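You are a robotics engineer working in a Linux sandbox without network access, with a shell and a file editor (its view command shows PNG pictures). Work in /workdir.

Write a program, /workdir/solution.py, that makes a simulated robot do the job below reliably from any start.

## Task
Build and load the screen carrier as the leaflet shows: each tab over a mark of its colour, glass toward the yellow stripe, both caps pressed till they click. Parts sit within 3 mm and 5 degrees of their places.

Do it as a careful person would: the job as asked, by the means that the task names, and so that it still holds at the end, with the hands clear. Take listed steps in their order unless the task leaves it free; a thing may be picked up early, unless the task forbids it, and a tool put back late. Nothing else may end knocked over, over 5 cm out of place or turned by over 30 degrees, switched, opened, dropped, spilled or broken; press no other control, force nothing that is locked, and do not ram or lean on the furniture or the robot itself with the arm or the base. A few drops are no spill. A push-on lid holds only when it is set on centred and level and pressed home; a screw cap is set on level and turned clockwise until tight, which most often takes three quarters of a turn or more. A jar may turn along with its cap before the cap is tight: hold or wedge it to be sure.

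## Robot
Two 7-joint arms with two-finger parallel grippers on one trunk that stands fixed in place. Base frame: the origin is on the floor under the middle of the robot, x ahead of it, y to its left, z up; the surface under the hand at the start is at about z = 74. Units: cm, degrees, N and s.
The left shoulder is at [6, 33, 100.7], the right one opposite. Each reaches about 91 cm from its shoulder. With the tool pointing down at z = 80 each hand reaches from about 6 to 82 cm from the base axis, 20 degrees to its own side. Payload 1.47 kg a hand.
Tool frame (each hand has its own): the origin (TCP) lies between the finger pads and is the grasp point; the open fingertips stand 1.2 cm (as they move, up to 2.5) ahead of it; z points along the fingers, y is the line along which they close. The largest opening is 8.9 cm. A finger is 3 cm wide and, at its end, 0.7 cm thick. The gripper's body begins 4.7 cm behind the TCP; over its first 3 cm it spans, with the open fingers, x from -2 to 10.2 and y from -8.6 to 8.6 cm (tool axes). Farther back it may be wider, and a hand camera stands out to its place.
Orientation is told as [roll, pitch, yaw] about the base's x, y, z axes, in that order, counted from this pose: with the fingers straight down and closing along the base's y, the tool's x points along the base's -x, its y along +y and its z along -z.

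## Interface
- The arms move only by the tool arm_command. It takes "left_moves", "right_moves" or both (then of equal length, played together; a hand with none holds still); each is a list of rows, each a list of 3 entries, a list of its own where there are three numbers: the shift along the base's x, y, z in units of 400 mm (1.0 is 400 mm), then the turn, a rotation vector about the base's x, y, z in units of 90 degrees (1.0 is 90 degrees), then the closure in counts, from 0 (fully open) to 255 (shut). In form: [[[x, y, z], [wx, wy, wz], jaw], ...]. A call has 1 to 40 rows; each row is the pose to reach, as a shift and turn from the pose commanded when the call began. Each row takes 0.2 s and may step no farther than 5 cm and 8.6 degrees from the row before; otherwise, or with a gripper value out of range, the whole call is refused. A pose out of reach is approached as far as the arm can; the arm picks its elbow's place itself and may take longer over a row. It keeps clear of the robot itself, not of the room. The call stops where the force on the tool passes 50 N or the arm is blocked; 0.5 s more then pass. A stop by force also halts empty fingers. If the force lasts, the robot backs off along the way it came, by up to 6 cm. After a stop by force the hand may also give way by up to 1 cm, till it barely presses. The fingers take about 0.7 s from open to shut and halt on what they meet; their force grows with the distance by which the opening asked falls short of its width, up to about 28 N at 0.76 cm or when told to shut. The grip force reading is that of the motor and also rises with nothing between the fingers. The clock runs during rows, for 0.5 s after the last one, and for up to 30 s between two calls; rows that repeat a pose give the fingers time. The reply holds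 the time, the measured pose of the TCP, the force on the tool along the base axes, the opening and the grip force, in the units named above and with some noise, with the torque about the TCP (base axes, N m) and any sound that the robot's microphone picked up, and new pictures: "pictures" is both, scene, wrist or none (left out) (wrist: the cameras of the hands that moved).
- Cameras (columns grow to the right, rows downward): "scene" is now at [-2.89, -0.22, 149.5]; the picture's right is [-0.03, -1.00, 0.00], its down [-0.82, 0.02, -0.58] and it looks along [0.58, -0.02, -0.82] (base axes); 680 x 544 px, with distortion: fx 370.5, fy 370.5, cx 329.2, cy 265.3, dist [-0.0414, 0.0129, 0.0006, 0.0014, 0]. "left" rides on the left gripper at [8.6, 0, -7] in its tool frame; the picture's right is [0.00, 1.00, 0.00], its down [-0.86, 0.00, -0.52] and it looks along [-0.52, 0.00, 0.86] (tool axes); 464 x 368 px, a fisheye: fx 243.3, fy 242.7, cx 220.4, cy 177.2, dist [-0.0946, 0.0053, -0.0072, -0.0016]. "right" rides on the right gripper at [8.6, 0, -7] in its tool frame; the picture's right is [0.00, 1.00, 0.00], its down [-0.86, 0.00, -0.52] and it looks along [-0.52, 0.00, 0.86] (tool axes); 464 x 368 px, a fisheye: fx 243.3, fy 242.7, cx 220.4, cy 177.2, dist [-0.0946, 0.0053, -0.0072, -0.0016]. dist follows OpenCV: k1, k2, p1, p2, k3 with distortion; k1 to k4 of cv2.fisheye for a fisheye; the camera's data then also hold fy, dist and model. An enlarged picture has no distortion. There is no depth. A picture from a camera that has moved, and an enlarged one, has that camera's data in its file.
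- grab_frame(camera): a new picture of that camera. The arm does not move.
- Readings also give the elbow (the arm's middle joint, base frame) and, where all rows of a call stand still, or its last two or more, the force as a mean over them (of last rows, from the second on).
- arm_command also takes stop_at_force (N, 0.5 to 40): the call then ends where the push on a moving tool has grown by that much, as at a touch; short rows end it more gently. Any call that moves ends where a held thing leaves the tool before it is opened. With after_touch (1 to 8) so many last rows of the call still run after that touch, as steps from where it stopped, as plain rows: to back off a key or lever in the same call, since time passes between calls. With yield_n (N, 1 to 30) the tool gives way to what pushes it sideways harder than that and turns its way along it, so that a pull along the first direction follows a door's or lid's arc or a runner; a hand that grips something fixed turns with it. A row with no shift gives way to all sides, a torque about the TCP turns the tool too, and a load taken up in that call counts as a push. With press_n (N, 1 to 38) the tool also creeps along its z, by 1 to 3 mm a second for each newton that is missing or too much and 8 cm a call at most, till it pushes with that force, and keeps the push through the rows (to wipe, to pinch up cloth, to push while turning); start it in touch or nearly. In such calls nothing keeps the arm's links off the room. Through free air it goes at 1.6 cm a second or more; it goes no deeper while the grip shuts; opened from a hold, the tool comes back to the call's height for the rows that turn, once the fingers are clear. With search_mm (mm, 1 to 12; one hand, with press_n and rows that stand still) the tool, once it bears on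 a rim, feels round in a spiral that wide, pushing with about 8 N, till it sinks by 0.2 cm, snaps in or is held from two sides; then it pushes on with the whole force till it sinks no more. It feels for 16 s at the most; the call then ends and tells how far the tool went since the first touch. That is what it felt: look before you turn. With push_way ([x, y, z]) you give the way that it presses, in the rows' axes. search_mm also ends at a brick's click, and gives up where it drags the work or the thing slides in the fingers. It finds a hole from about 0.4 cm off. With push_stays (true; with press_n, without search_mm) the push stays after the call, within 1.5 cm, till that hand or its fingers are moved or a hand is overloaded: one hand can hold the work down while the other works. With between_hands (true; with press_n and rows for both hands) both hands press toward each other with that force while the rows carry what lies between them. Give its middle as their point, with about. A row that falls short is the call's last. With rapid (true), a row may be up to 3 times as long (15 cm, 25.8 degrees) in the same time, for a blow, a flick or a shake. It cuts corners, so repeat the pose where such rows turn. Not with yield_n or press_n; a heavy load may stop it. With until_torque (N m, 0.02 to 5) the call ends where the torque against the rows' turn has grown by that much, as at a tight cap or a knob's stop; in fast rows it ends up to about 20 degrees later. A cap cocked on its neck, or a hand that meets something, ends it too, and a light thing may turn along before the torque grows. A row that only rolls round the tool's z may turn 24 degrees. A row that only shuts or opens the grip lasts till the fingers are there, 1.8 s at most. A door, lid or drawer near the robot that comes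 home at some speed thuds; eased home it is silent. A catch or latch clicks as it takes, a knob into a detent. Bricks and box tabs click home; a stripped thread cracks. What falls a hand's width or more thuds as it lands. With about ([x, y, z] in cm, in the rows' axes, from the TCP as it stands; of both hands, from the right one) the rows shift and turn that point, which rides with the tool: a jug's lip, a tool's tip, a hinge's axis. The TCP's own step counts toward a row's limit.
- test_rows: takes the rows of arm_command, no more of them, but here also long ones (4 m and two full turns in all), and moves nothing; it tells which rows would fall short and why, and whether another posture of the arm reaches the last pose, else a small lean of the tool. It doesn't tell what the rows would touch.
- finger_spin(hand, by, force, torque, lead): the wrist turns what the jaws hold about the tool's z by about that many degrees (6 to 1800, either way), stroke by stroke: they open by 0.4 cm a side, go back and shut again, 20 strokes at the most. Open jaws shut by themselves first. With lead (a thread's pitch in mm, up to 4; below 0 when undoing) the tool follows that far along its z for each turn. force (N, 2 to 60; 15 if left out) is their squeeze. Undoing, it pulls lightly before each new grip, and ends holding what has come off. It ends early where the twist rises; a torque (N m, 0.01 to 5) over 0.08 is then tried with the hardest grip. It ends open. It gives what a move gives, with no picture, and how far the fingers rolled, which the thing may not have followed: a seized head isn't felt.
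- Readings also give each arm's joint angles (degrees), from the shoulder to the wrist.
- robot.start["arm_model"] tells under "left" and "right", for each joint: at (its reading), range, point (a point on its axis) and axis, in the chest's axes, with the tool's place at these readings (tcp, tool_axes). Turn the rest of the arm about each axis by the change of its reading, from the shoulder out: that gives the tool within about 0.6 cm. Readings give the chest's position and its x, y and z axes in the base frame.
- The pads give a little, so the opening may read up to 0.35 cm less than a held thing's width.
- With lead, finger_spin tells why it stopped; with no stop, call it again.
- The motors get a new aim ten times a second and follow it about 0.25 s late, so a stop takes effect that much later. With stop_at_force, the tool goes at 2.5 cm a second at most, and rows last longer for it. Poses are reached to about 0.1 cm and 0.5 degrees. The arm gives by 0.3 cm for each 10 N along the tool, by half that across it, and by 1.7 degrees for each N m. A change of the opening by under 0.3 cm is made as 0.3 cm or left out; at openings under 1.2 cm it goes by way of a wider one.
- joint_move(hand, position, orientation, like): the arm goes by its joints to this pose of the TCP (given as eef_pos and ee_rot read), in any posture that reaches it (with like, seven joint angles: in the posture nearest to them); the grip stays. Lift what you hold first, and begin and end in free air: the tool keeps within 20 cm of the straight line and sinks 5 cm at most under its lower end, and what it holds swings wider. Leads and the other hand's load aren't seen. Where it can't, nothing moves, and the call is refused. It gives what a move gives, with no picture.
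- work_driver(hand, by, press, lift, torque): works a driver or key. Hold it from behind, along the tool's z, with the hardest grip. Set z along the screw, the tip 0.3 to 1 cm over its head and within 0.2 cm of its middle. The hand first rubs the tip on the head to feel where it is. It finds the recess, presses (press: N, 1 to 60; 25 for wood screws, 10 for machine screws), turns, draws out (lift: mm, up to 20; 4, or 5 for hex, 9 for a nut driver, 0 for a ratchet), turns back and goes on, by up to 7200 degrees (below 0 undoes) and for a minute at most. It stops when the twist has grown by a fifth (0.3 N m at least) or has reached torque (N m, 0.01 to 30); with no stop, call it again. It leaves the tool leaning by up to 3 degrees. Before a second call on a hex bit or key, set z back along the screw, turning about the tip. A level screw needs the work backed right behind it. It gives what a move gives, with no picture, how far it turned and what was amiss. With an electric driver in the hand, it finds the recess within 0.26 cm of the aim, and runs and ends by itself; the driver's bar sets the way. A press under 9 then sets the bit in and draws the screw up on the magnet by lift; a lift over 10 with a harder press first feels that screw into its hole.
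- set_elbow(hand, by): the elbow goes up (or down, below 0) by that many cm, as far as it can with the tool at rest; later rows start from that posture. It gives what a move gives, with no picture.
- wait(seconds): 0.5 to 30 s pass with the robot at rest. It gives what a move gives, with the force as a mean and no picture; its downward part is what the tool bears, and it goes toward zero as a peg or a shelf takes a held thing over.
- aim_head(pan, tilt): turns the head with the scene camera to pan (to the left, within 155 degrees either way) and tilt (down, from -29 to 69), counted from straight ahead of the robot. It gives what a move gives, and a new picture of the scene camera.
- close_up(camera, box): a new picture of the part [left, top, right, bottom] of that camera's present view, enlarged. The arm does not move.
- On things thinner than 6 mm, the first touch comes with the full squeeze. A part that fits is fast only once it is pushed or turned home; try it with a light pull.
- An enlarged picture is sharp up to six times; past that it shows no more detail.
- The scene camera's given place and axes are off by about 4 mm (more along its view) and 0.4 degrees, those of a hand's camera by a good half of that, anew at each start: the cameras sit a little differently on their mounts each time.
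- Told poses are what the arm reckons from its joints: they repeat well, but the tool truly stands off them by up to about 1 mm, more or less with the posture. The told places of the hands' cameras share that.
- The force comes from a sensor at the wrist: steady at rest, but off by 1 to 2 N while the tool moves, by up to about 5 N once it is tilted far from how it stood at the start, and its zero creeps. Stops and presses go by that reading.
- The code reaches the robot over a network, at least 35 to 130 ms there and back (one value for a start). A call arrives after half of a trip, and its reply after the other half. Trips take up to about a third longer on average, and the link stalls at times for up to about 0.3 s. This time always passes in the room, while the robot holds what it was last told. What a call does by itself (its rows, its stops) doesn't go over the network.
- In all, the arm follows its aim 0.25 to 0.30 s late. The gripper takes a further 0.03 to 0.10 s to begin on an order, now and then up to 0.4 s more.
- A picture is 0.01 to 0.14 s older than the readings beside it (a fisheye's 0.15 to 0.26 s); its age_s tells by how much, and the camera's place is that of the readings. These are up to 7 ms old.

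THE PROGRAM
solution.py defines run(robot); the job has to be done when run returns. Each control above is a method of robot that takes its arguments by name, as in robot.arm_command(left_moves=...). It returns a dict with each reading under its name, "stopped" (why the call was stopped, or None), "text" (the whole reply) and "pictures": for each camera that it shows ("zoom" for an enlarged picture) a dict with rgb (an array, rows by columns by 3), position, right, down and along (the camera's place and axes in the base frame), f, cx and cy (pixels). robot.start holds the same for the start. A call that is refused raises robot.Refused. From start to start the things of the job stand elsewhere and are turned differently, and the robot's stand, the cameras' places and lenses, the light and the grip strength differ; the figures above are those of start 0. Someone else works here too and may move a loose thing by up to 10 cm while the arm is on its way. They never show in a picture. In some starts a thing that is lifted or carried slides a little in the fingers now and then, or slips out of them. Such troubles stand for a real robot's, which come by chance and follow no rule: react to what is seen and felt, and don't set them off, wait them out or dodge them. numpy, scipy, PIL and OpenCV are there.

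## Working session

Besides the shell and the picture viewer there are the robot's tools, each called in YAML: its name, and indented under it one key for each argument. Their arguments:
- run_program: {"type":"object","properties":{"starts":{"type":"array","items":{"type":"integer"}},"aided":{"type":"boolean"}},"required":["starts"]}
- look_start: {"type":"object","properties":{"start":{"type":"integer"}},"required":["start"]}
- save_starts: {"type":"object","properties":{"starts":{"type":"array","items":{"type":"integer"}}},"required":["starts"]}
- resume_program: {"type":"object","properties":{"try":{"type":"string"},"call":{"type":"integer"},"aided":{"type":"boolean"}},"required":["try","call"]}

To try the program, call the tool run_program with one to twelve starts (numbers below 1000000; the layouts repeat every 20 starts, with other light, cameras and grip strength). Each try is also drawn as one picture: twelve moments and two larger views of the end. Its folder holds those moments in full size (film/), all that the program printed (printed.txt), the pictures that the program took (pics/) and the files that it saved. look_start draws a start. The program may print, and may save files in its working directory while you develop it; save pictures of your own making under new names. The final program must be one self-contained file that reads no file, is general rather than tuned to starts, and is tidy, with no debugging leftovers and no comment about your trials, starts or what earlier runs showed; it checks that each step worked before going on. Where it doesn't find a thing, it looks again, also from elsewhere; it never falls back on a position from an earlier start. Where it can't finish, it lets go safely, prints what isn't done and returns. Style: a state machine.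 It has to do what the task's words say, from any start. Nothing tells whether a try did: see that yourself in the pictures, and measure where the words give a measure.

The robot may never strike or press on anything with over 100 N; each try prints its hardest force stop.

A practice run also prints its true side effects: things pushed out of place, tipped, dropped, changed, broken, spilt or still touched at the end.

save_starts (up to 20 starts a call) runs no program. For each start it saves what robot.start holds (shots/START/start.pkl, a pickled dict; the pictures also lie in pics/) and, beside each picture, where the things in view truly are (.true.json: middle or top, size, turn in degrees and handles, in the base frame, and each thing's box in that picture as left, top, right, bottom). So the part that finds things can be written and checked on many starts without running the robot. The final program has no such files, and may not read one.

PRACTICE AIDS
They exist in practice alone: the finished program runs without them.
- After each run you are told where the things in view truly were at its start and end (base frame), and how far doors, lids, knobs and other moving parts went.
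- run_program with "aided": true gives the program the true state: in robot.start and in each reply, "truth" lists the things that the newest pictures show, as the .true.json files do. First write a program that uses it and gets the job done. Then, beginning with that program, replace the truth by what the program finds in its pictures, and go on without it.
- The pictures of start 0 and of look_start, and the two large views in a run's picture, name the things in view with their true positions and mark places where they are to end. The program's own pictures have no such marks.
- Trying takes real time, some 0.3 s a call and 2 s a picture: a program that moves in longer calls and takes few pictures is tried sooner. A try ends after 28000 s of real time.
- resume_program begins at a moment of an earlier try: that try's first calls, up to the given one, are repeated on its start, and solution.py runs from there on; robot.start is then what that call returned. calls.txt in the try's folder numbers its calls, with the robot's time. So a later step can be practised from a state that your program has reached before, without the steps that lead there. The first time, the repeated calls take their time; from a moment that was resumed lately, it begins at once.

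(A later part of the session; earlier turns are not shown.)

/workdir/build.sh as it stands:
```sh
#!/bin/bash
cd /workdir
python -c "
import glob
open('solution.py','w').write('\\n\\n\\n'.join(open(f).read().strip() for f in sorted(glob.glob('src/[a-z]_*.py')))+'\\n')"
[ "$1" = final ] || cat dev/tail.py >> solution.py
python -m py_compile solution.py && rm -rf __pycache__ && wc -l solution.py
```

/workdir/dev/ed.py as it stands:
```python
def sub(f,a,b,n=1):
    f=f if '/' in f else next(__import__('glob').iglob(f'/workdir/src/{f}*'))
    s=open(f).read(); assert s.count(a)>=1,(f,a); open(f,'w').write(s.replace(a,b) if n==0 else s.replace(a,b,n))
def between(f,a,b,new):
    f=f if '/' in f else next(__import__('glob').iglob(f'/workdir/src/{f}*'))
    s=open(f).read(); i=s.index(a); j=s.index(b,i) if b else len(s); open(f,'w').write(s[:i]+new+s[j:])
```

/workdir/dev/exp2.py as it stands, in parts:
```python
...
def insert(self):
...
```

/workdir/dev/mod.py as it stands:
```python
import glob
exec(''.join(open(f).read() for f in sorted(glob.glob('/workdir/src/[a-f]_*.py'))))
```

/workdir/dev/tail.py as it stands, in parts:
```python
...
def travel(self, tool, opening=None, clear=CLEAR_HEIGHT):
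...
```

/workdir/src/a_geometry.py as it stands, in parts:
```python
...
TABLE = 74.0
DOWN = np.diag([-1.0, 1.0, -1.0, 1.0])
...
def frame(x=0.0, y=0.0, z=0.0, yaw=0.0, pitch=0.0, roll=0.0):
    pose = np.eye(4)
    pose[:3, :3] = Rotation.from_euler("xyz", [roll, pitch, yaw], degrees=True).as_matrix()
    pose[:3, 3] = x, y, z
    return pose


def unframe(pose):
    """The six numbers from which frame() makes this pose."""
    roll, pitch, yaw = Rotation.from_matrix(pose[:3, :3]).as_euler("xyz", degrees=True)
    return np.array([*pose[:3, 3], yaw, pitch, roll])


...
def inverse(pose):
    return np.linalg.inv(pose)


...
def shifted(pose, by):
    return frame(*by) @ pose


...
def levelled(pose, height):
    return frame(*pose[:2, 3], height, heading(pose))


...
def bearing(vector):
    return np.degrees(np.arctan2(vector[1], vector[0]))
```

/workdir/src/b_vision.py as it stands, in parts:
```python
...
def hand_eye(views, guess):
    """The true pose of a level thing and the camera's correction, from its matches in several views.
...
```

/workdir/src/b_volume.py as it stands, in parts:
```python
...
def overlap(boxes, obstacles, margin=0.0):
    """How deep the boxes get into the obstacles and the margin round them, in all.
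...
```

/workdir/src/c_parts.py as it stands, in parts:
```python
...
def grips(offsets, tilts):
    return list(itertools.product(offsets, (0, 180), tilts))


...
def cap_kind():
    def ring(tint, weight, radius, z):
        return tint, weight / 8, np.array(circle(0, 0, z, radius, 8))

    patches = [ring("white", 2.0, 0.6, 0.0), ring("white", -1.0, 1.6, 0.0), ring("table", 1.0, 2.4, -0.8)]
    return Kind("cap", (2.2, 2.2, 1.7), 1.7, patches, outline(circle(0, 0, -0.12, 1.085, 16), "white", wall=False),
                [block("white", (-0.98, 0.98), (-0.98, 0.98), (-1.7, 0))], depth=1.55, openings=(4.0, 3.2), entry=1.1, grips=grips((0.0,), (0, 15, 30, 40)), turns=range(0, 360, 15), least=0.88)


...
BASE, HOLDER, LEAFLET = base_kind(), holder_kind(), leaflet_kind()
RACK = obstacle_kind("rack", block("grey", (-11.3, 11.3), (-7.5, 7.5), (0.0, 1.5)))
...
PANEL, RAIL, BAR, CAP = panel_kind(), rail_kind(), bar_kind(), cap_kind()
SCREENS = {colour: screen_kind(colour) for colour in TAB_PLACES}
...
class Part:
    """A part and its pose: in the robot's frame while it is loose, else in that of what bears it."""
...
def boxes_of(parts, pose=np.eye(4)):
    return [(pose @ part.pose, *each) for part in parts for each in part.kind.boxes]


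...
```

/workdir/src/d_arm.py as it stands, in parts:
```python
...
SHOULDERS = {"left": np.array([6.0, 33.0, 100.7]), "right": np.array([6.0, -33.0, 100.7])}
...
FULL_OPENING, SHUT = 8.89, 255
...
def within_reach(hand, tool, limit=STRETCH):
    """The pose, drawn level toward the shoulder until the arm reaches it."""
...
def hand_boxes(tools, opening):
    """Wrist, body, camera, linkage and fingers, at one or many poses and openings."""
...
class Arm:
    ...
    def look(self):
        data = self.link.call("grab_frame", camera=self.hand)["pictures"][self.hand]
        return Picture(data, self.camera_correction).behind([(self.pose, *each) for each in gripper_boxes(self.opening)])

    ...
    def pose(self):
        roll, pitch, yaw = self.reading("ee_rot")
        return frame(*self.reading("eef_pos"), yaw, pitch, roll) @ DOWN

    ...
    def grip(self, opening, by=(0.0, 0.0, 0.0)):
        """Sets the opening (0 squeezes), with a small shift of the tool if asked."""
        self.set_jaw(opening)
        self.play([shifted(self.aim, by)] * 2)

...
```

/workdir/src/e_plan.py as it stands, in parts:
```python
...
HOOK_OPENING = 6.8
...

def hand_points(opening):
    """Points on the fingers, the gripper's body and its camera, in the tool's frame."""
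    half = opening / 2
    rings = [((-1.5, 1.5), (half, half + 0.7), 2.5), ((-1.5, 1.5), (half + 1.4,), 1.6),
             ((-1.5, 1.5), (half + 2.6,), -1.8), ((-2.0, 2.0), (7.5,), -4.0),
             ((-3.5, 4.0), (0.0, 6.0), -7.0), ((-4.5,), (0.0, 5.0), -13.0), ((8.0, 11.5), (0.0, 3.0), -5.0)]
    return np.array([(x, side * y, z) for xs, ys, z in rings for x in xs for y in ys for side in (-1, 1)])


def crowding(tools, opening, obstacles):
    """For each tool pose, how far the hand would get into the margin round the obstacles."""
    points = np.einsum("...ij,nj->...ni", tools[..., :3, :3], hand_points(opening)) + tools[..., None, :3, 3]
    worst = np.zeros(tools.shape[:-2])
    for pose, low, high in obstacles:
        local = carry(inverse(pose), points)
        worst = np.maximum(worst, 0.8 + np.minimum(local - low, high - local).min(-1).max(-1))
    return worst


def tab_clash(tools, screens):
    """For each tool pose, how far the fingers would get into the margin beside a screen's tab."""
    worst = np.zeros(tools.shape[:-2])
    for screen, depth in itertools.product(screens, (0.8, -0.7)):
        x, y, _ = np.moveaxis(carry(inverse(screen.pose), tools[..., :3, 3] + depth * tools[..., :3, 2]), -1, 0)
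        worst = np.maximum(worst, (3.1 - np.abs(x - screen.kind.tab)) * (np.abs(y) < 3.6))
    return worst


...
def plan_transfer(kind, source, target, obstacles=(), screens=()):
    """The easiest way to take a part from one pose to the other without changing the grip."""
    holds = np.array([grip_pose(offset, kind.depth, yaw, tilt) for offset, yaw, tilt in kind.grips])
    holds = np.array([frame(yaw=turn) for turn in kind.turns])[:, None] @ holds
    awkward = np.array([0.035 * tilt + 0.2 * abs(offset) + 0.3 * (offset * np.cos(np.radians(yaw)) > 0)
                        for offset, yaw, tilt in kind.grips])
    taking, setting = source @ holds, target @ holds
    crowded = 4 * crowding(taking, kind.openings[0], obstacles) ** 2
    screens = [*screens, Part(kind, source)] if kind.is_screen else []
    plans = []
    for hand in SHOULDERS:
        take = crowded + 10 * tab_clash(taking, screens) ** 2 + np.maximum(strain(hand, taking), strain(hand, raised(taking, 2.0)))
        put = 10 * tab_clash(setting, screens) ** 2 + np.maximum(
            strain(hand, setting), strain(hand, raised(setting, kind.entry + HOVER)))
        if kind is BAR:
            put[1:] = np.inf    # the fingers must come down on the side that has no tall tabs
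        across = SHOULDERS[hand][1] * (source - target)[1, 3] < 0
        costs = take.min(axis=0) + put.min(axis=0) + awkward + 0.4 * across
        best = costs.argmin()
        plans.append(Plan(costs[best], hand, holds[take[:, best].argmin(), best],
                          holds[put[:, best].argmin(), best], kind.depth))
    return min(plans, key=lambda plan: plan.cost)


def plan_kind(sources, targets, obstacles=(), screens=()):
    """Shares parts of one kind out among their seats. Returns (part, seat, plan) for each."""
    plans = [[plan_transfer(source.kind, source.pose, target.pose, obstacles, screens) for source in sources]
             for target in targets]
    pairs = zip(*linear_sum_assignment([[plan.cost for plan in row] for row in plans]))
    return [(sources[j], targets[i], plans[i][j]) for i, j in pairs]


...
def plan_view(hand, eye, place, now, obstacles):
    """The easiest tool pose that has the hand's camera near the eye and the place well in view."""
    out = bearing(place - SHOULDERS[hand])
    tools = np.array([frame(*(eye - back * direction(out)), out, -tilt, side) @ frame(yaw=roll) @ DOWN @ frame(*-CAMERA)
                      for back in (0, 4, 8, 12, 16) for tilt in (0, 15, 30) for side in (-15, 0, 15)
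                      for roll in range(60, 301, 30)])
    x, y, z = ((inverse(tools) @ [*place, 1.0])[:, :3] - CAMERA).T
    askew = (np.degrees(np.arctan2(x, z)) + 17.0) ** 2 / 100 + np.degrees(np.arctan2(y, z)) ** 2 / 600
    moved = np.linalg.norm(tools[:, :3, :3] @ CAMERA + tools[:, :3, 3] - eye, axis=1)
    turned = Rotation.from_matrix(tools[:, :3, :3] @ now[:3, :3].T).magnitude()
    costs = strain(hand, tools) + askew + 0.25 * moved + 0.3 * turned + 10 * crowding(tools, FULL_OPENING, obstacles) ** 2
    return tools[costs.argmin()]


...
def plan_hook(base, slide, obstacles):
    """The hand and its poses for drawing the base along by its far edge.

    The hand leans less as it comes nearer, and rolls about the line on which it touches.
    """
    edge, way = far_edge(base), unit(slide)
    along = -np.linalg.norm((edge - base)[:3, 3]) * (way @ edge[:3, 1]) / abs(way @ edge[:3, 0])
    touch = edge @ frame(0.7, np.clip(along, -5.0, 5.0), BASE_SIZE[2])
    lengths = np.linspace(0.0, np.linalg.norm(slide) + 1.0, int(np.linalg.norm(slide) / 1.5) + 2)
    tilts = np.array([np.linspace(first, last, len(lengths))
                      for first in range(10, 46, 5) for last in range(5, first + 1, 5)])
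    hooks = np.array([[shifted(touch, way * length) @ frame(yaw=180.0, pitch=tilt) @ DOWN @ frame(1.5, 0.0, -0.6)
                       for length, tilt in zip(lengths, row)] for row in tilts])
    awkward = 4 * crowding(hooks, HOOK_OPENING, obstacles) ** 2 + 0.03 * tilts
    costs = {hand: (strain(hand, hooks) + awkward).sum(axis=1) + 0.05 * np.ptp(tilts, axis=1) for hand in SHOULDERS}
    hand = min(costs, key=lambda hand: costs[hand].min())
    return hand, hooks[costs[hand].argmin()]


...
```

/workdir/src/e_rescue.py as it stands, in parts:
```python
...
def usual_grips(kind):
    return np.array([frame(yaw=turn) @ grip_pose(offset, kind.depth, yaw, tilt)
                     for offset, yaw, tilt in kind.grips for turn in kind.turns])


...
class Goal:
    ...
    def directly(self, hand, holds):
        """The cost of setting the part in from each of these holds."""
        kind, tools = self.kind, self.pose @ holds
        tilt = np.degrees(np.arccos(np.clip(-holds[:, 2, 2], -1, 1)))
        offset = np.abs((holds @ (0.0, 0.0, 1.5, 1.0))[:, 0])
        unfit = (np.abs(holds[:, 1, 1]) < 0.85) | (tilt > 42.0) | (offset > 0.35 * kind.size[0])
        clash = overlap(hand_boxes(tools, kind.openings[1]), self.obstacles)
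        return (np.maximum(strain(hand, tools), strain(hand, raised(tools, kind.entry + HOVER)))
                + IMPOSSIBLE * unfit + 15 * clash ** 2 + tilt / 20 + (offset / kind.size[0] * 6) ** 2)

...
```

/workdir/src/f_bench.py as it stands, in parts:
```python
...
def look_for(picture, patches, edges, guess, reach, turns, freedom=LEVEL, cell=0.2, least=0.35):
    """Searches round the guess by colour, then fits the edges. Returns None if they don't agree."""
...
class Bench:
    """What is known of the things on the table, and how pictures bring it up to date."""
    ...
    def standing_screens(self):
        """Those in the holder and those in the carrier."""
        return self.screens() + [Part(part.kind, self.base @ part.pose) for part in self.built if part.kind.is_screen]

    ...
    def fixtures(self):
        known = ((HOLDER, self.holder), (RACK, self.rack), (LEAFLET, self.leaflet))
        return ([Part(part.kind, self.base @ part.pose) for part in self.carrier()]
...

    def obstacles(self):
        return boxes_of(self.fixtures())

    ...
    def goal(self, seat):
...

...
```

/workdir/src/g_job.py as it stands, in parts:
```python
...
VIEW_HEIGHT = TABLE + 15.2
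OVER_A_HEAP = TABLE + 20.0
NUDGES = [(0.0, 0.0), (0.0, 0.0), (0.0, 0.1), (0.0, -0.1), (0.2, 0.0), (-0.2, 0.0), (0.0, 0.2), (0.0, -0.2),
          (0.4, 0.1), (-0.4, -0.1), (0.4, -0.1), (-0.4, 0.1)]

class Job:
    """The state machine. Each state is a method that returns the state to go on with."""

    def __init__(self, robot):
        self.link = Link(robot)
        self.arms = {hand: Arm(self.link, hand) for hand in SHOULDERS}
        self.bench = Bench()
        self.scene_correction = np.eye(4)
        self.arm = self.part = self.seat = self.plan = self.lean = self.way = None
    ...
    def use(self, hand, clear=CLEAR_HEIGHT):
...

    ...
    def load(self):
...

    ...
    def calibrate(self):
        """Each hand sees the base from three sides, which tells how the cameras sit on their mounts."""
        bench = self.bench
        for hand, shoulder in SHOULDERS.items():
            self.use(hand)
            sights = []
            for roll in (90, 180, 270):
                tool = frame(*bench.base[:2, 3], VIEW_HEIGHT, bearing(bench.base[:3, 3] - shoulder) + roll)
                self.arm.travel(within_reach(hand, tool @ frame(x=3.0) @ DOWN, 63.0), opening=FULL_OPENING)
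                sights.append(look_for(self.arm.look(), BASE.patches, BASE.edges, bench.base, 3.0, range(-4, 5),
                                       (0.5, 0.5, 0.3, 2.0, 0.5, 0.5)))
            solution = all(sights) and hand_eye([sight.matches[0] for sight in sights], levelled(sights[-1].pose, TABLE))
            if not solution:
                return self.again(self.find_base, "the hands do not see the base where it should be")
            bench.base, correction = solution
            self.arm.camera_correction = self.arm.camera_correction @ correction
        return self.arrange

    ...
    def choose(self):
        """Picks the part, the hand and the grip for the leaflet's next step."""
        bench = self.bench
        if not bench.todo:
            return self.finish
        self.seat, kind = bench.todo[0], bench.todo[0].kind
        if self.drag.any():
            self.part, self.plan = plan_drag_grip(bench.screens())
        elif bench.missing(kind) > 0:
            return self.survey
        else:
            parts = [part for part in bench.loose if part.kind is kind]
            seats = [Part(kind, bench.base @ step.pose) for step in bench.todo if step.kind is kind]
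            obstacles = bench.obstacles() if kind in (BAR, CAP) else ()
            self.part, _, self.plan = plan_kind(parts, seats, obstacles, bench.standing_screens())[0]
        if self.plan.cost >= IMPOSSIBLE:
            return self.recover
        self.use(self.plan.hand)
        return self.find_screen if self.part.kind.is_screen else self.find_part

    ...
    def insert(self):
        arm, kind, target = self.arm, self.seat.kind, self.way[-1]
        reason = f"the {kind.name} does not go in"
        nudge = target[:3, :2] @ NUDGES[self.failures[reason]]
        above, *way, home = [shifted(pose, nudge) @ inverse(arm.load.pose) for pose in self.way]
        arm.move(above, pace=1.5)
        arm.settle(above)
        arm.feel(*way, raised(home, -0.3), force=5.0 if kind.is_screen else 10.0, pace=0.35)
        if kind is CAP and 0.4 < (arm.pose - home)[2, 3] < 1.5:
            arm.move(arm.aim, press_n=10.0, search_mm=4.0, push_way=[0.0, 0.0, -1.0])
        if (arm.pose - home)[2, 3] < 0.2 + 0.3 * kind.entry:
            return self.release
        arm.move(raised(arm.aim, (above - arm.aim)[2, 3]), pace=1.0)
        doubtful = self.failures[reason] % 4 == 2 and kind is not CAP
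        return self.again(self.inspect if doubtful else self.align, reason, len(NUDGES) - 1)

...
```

```bash
cd /workdir && export OMP_NUM_THREADS=1 OPENBLAS_NUM_THREADS=1 && python - <<'E'
import sys; sys.path.insert(0,'dev')
from ed import *
between('g_job','NUDGES = [','class Job','''STATIONS = [(0, 0, 90), (-10, 0, 90), (0, 10, 180), (0, -10, 180), (-10, 0, 270), (0, 0, 270)]
NUDGES = [(0.0, 0.0, 0.0), (0.0, 0.0, 0.0), (0.0, 0.1, 0.0), (0.0, -0.1, 0.0), (0.0, 0.0, 0.5), (0.0, 0.0, -0.5),
          (0.2, 0.1, -0.5), (-0.2, -0.1, 0.5), (0.2, -0.1, -0.5), (-0.2, 0.1, 0.5),
          (0.0, 0.2, 0.0), (0.0, -0.2, 0.0), (0.4, 0.0, 0.0), (-0.4, 0.0, 0.0)]


''')
between('g_job','''        """Each hand sees the base from three sides''','''            if not solution:''','''        """Each hand sees the base from several sides, which tells how the cameras sit on their mounts."""
        bench = self.bench
        for hand, shoulder in SHOULDERS.items():
            self.use(hand)
            middle, sights = frame(*bench.base[:2, 3], VIEW_HEIGHT, bearing(bench.base[:3, 3] - shoulder)), []
            for out, aside, roll in STATIONS:
                tool = middle @ frame(out, aside, 0.0, roll) @ frame(x=3.0) @ DOWN
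                self.arm.travel(within_reach(hand, tool, 63.0), opening=FULL_OPENING)
                sights.append(look_for(self.arm.look(), BASE.patches, BASE.edges, bench.base, 3.0, range(-4, 5),
                                       (0.5, 0.5, 0.3, 2.0, 0.5, 0.5)))
            solution = all(sights) and hand_eye([sight.matches[0] for sight in sights], levelled(sights[-1].pose, TABLE))
''')
sub('g_job','''        nudge = target[:3, :2] @ NUDGES[self.failures[reason]]
        above, *way, home = [shifted(pose, nudge) @ inverse(arm.load.pose) for pose in self.way]
''','''        along, across, yaw = NUDGES[self.failures[reason]]
        nudge = target @ frame(along, across, 0.0, yaw) @ inverse(target)
        above, *way, home = [nudge @ pose @ inverse(arm.load.pose) for pose in self.way]
''')
sub('g_job','force=5.0 if kind.is_screen','force=4.5 if kind.is_screen')
sub('e_rescue','''        clash = overlap(hand_boxes(tools, kind.openings[1]), self.obstacles)
''','''        clash, usual = (overlap(hand_boxes(each, kind.openings[1]), self.obstacles)
                        for each in (tools, self.pose @ usual_grips(kind)[:1]))
''')
sub('e_rescue','15 * clash ** 2','15 * np.maximum(0.0, clash - usual) ** 2')
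E
cat > dev/t_clash.py <<'E'
import sys; sys.path.insert(0,'/workdir/dev')
from mod import *
np.set_printoptions(precision=2,suppress=True,linewidth=200)
b=Bench(); b.base=frame(55,0,TABLE)
for s in list(b.todo):
    g=b.goal(s); U=usual_grips(s.kind)[:len(s.kind.turns)*30:len(s.kind.turns)]
    print(s.kind.name, overlap(hand_boxes(g.pose@U,s.kind.openings[1]),g.obstacles))
    b.built.append(s)
E
python dev/t_clash.py
```

```text
side panel [0. 0. 0. 0. 0. 0. 0. 0. 0. 0. 0. 0. 0. 0. 0. 0. 0. 0. 0. 0. 0. 0. 0. 0.]
side panel [0. 0. 0. 0. 0. 0. 0. 0. 0. 0. 0. 0. 0. 0. 0. 0. 0. 0. 0. 0. 0. 0. 0. 0.]
cross rail [0. 0. 0. 0. 0. 0. 0. 0. 0. 0. 0. 0. 0. 0. 0. 0. 0. 0. 0. 0. 0. 0. 0. 0.]
cross rail [0. 0. 0. 0. 0. 0. 0. 0. 0. 0. 0. 0. 0. 0. 0. 0. 0. 0. 0. 0. 0. 0. 0. 0.]
red screen [1.55 1.86 1.8  1.55 1.86 1.8  1.55 1.86 1.95 1.55 1.81 1.5  1.55 1.81 1.5  1.55 1.86 1.95 0.22 0.91 1.69 0.22 0.26 0.35 0.22 0.26 0.35 0.22 0.91 1.69]
red screen [0.   0.   0.   0.   0.   0.   0.   0.   0.   0.   0.   0.   0.   0.   0.   0.   0.   0.   0.   0.   0.   0.   0.17 0.7  0.   0.   0.   0.   0.   0.  ]
purple screen [0.   0.   0.   0.   0.   0.   0.   0.   0.   0.   0.   0.   0.   0.   0.   0.   0.   0.   0.   0.   0.   0.   0.17 0.7  0.   0.   0.   0.   0.   0.  ]
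purple screen [0.   0.14 0.63 0.   0.   0.   0.   0.   0.35 0.   0.   0.   0.   0.43 0.92 0.   0.   0.   0.   0.   0.   0.   0.   0.   0.92 0.92 0.92 0.92 0.91 0.56]
green screen [0.   0.14 0.63 0.   0.   0.   0.   0.   0.35 0.   0.   0.   0.   0.43 0.92 0.   0.   0.   0.   0.   0.   0.   0.   0.   0.92 0.92 0.92 0.92 0.91 0.56]
green screen [0. 0. 0. 0. 0. 0. 0. 0. 0. 0. 0. 0. 0. 0. 0. 0. 0. 0. 0. 0. 0. 0. 0. 0. 0. 0. 0. 0. 0. 0.]
green screen [1.55 1.86 1.8  1.55 1.86 1.8  1.55 1.86 1.95 1.55 1.81 1.5  1.55 1.81 1.5  1.55 1.86 1.95 0.23 0.91 1.69 0.23 0.26 0.35 0.23 0.26 0.35 0.23 0.91 1.69]
keeper bar [0. 0. 0. 0. 0. 0. 0. 0.]
cap [0. 0. 0. 0. 0. 0. 0. 0.]
cap [0. 0. 0. 0. 0. 0. 0. 0.]
```

```bash
cd /workdir && export OMP_NUM_THREADS=1 OPENBLAS_NUM_THREADS=1 && cp src/e_plan.py view/e_plan_old.py && python - <<'E'
import sys; sys.path.insert(0,'dev')
from ed import *
between('e_plan','def hand_points','def tab_clash','''def crowding(tools, opening, obstacles):
    """For each tool pose, a cost for coming near the obstacles, and a high one for meeting them."""
    hand = hand_boxes(tools, opening)
    return overlap(hand, obstacles, 0.8) + 15 * overlap(hand, obstacles, 0.1)


''')
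sub('e_plan','crowded = 4 * crowding(taking, kind.openings[0], obstacles) ** 2','crowded = crowding(taking, kind.openings[0], obstacles)')
sub('e_plan','10 * crowding(tools, FULL_OPENING, obstacles) ** 2','crowding(tools, FULL_OPENING, obstacles)')
sub('e_plan','4 * crowding(hooks, HOOK_OPENING, obstacles) ** 2','crowding(hooks, HOOK_OPENING, obstacles)')
sub('e_plan','''def plan_kind(sources, targets, obstacles=(), screens=()):''','''def plan_kind(sources, targets, things=(), screens=()):''')
sub('e_plan','''    plans = [[plan_transfer(source.kind, source.pose, target.pose, obstacles, screens) for source in sources]
             for target in targets]
''','''    obstacles = {source: boxes_of(thing for thing in things if thing is not source) for source in sources}
    plans = [[plan_transfer(source.kind, source.pose, target.pose, obstacles[source], screens) for source in sources]
             for target in targets]
''')
sub('g_job','''            obstacles = bench.obstacles() if kind in (BAR, CAP) else ()
            self.part, _, self.plan = plan_kind(parts, seats, obstacles, bench.standing_screens())[0]
''','''            things = bench.fixtures() + bench.loose if kind in (BAR, CAP) else ()
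            self.part, _, self.plan = plan_kind(parts, seats, things, bench.standing_screens())[0]
''')
sub('c_parts','grips=grips((0.0,), (0, 15, 30, 40))','grips=grips((0.0, -0.75, 0.75), (0, 15, 30, 40))')
E
cat > dev/t_crowd.py <<'E'
import sys,pickle,glob,io,time; sys.path.insert(0,'/workdir/dev')
from mod import *
np.set_printoptions(precision=1,suppress=True,linewidth=200)
N={k.name:k for k in [BASE,HOLDER,PANEL,RAIL,BAR,CAP,RACK,LEAFLET,*SCREENS.values()]}
class U(pickle.Unpickler):
    def persistent_load(self,p): return N[p[1]] if p[0]=='kind' else Part(N[p[1]],p[2])
def state(f):
    d=U(open(f,'rb')).load(); b=Bench(); vars(b).update(d['bench']); return b
if __name__=='__main__':
  for f in sorted(glob.glob('/workdir/runs/02[38]*/state1[123].pkl')):
    b=state(f); kind=b.todo[0].kind; t=time.time()
    parts=[p for p in b.loose if p.kind is kind]; seats=[Part(kind,b.base@s.pose) for s in b.todo if s.kind is kind]
    if not parts: continue
    p,_,pl=plan_kind(parts,seats,b.fixtures()+b.loose,b.standing_screens())[0]
    print(f[14:],kind.name,pl.hand,'%.1f'%pl.cost,(pl.grip@(0,0,2.5,1))[:3],unframe(pl.grip@DOWN)[3:5],'%.1fs'%(time.time()-t))
E
python dev/t_crowd.py
```

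```text
028_start40/state11.pkl keeper bar left 0.6 [ 3.  -0.  -0.9] [180.   0.] 0.0s
028_start40/state12.pkl cap right 0.0 [ 0.   0.  -1.6] [60.  0.] 0.3s
028_start40/state13.pkl cap right 0.0 [ 0.   0.  -1.6] [60.  0.] 0.1s
028_start42/state11.pkl keeper bar left 1.3 [ 3.  -0.  -0.6] [180.  10.] 0.0s
028_start42/state12.pkl cap right 0.4 [ 0.   0.  -1.5] [-120.    0.] 0.1s
028_start42/state13.pkl cap right 0.5 [ 0.  -0.  -1.2] [135.  15.] 0.1s
028_start49/state11.pkl keeper bar left 0.9 [-3.   0.  -0.9] [180.   0.] 0.0s
028_start49/state12.pkl cap right 0.5 [ 0.   0.  -1.2] [60. 15.] 0.3s
028_start49/state13.pkl cap right 0.0 [ 0.   0.  -1.6] [45.  0.] 0.1s
028_start51/state11.pkl keeper bar left 0.6 [-3.   0.  -0.9] [0. 0.] 0.0s
028_start51/state12.pkl cap right 0.5 [ 0.   0.  -1.2] [75. 15.] 0.3s
028_start51/state13.pkl cap right 1.2 [-0.8  0.  -1.6] [180.   0.] 0.1s
```

```bash
cd /workdir && sed -i 's/^DROP_STEPS = .*/DROP_STEPS = lambda rng: sorted(rng.choice(range(4, 11), 3, replace=False))/; s/^STOP_AFTER = .*/STOP_AFTER = 11/' dev/tail.py && ./build.sh && cat > dev/tally.sh <<'E'
#!/bin/bash
# tally.sh RUNPREFIX: one line a start
for d in /workdir/runs/$1*; do echo -n "$(basename $d | sed s/start//): "; awk '
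/^STATE/{printf "|%s", $2} /INJECT/{printf " I"} /left the tool/{printf " DROP"} /^recover/{printf " r"} /^salvage/{printf " s"} /^inspect/{printf " i"} /^hand_over/{printf " H"} /^(free|drag_free|shove)/{printf " P"} /^(right_cap|stand_cap)/{printf " U"}
/^survey/{printf " sv"} /^find_base/{if (NR>5) printf " fb"} /STUCK/{printf " x"} /      grip /{printf "%s", $3} /fingers miss/{printf " miss"} /not where/{printf " nw"} /slides in/{printf " sl"} /not click/{printf " nc"} /^GIVE/{printf " %s", $0} /^finish/{printf " DONE"}' $d/log.txt | sed 's/\(|[0-9]*\)\(|[0-9]*\)*\(|[0-9]*\)/\3/g'; echo; done
E
chmod +x dev/tally.sh; dev/tally.sh 028
```

```text
2439 solution.py
028_40: |14 DONE
028_42: |12 sv|14 DONE
028_48: |1 nw|2 nw|3 nw nw|4 x x x i H i H i x x x x i x|5 x|6 x x x i|8 DROP r sc43.1 r sc42.9 r sc44.9 r sc43.7 r sc44.4 r sc49.8 r GIVE UP the green screen cannot be taken up again
028_49: |4 x|7 x|14 DONE
028_51: |1 r sc2.3 i|11 DROP r sc0.7 i|12 nw sv|13 miss miss miss miss miss miss GIVE UP the fingers miss the cap
```

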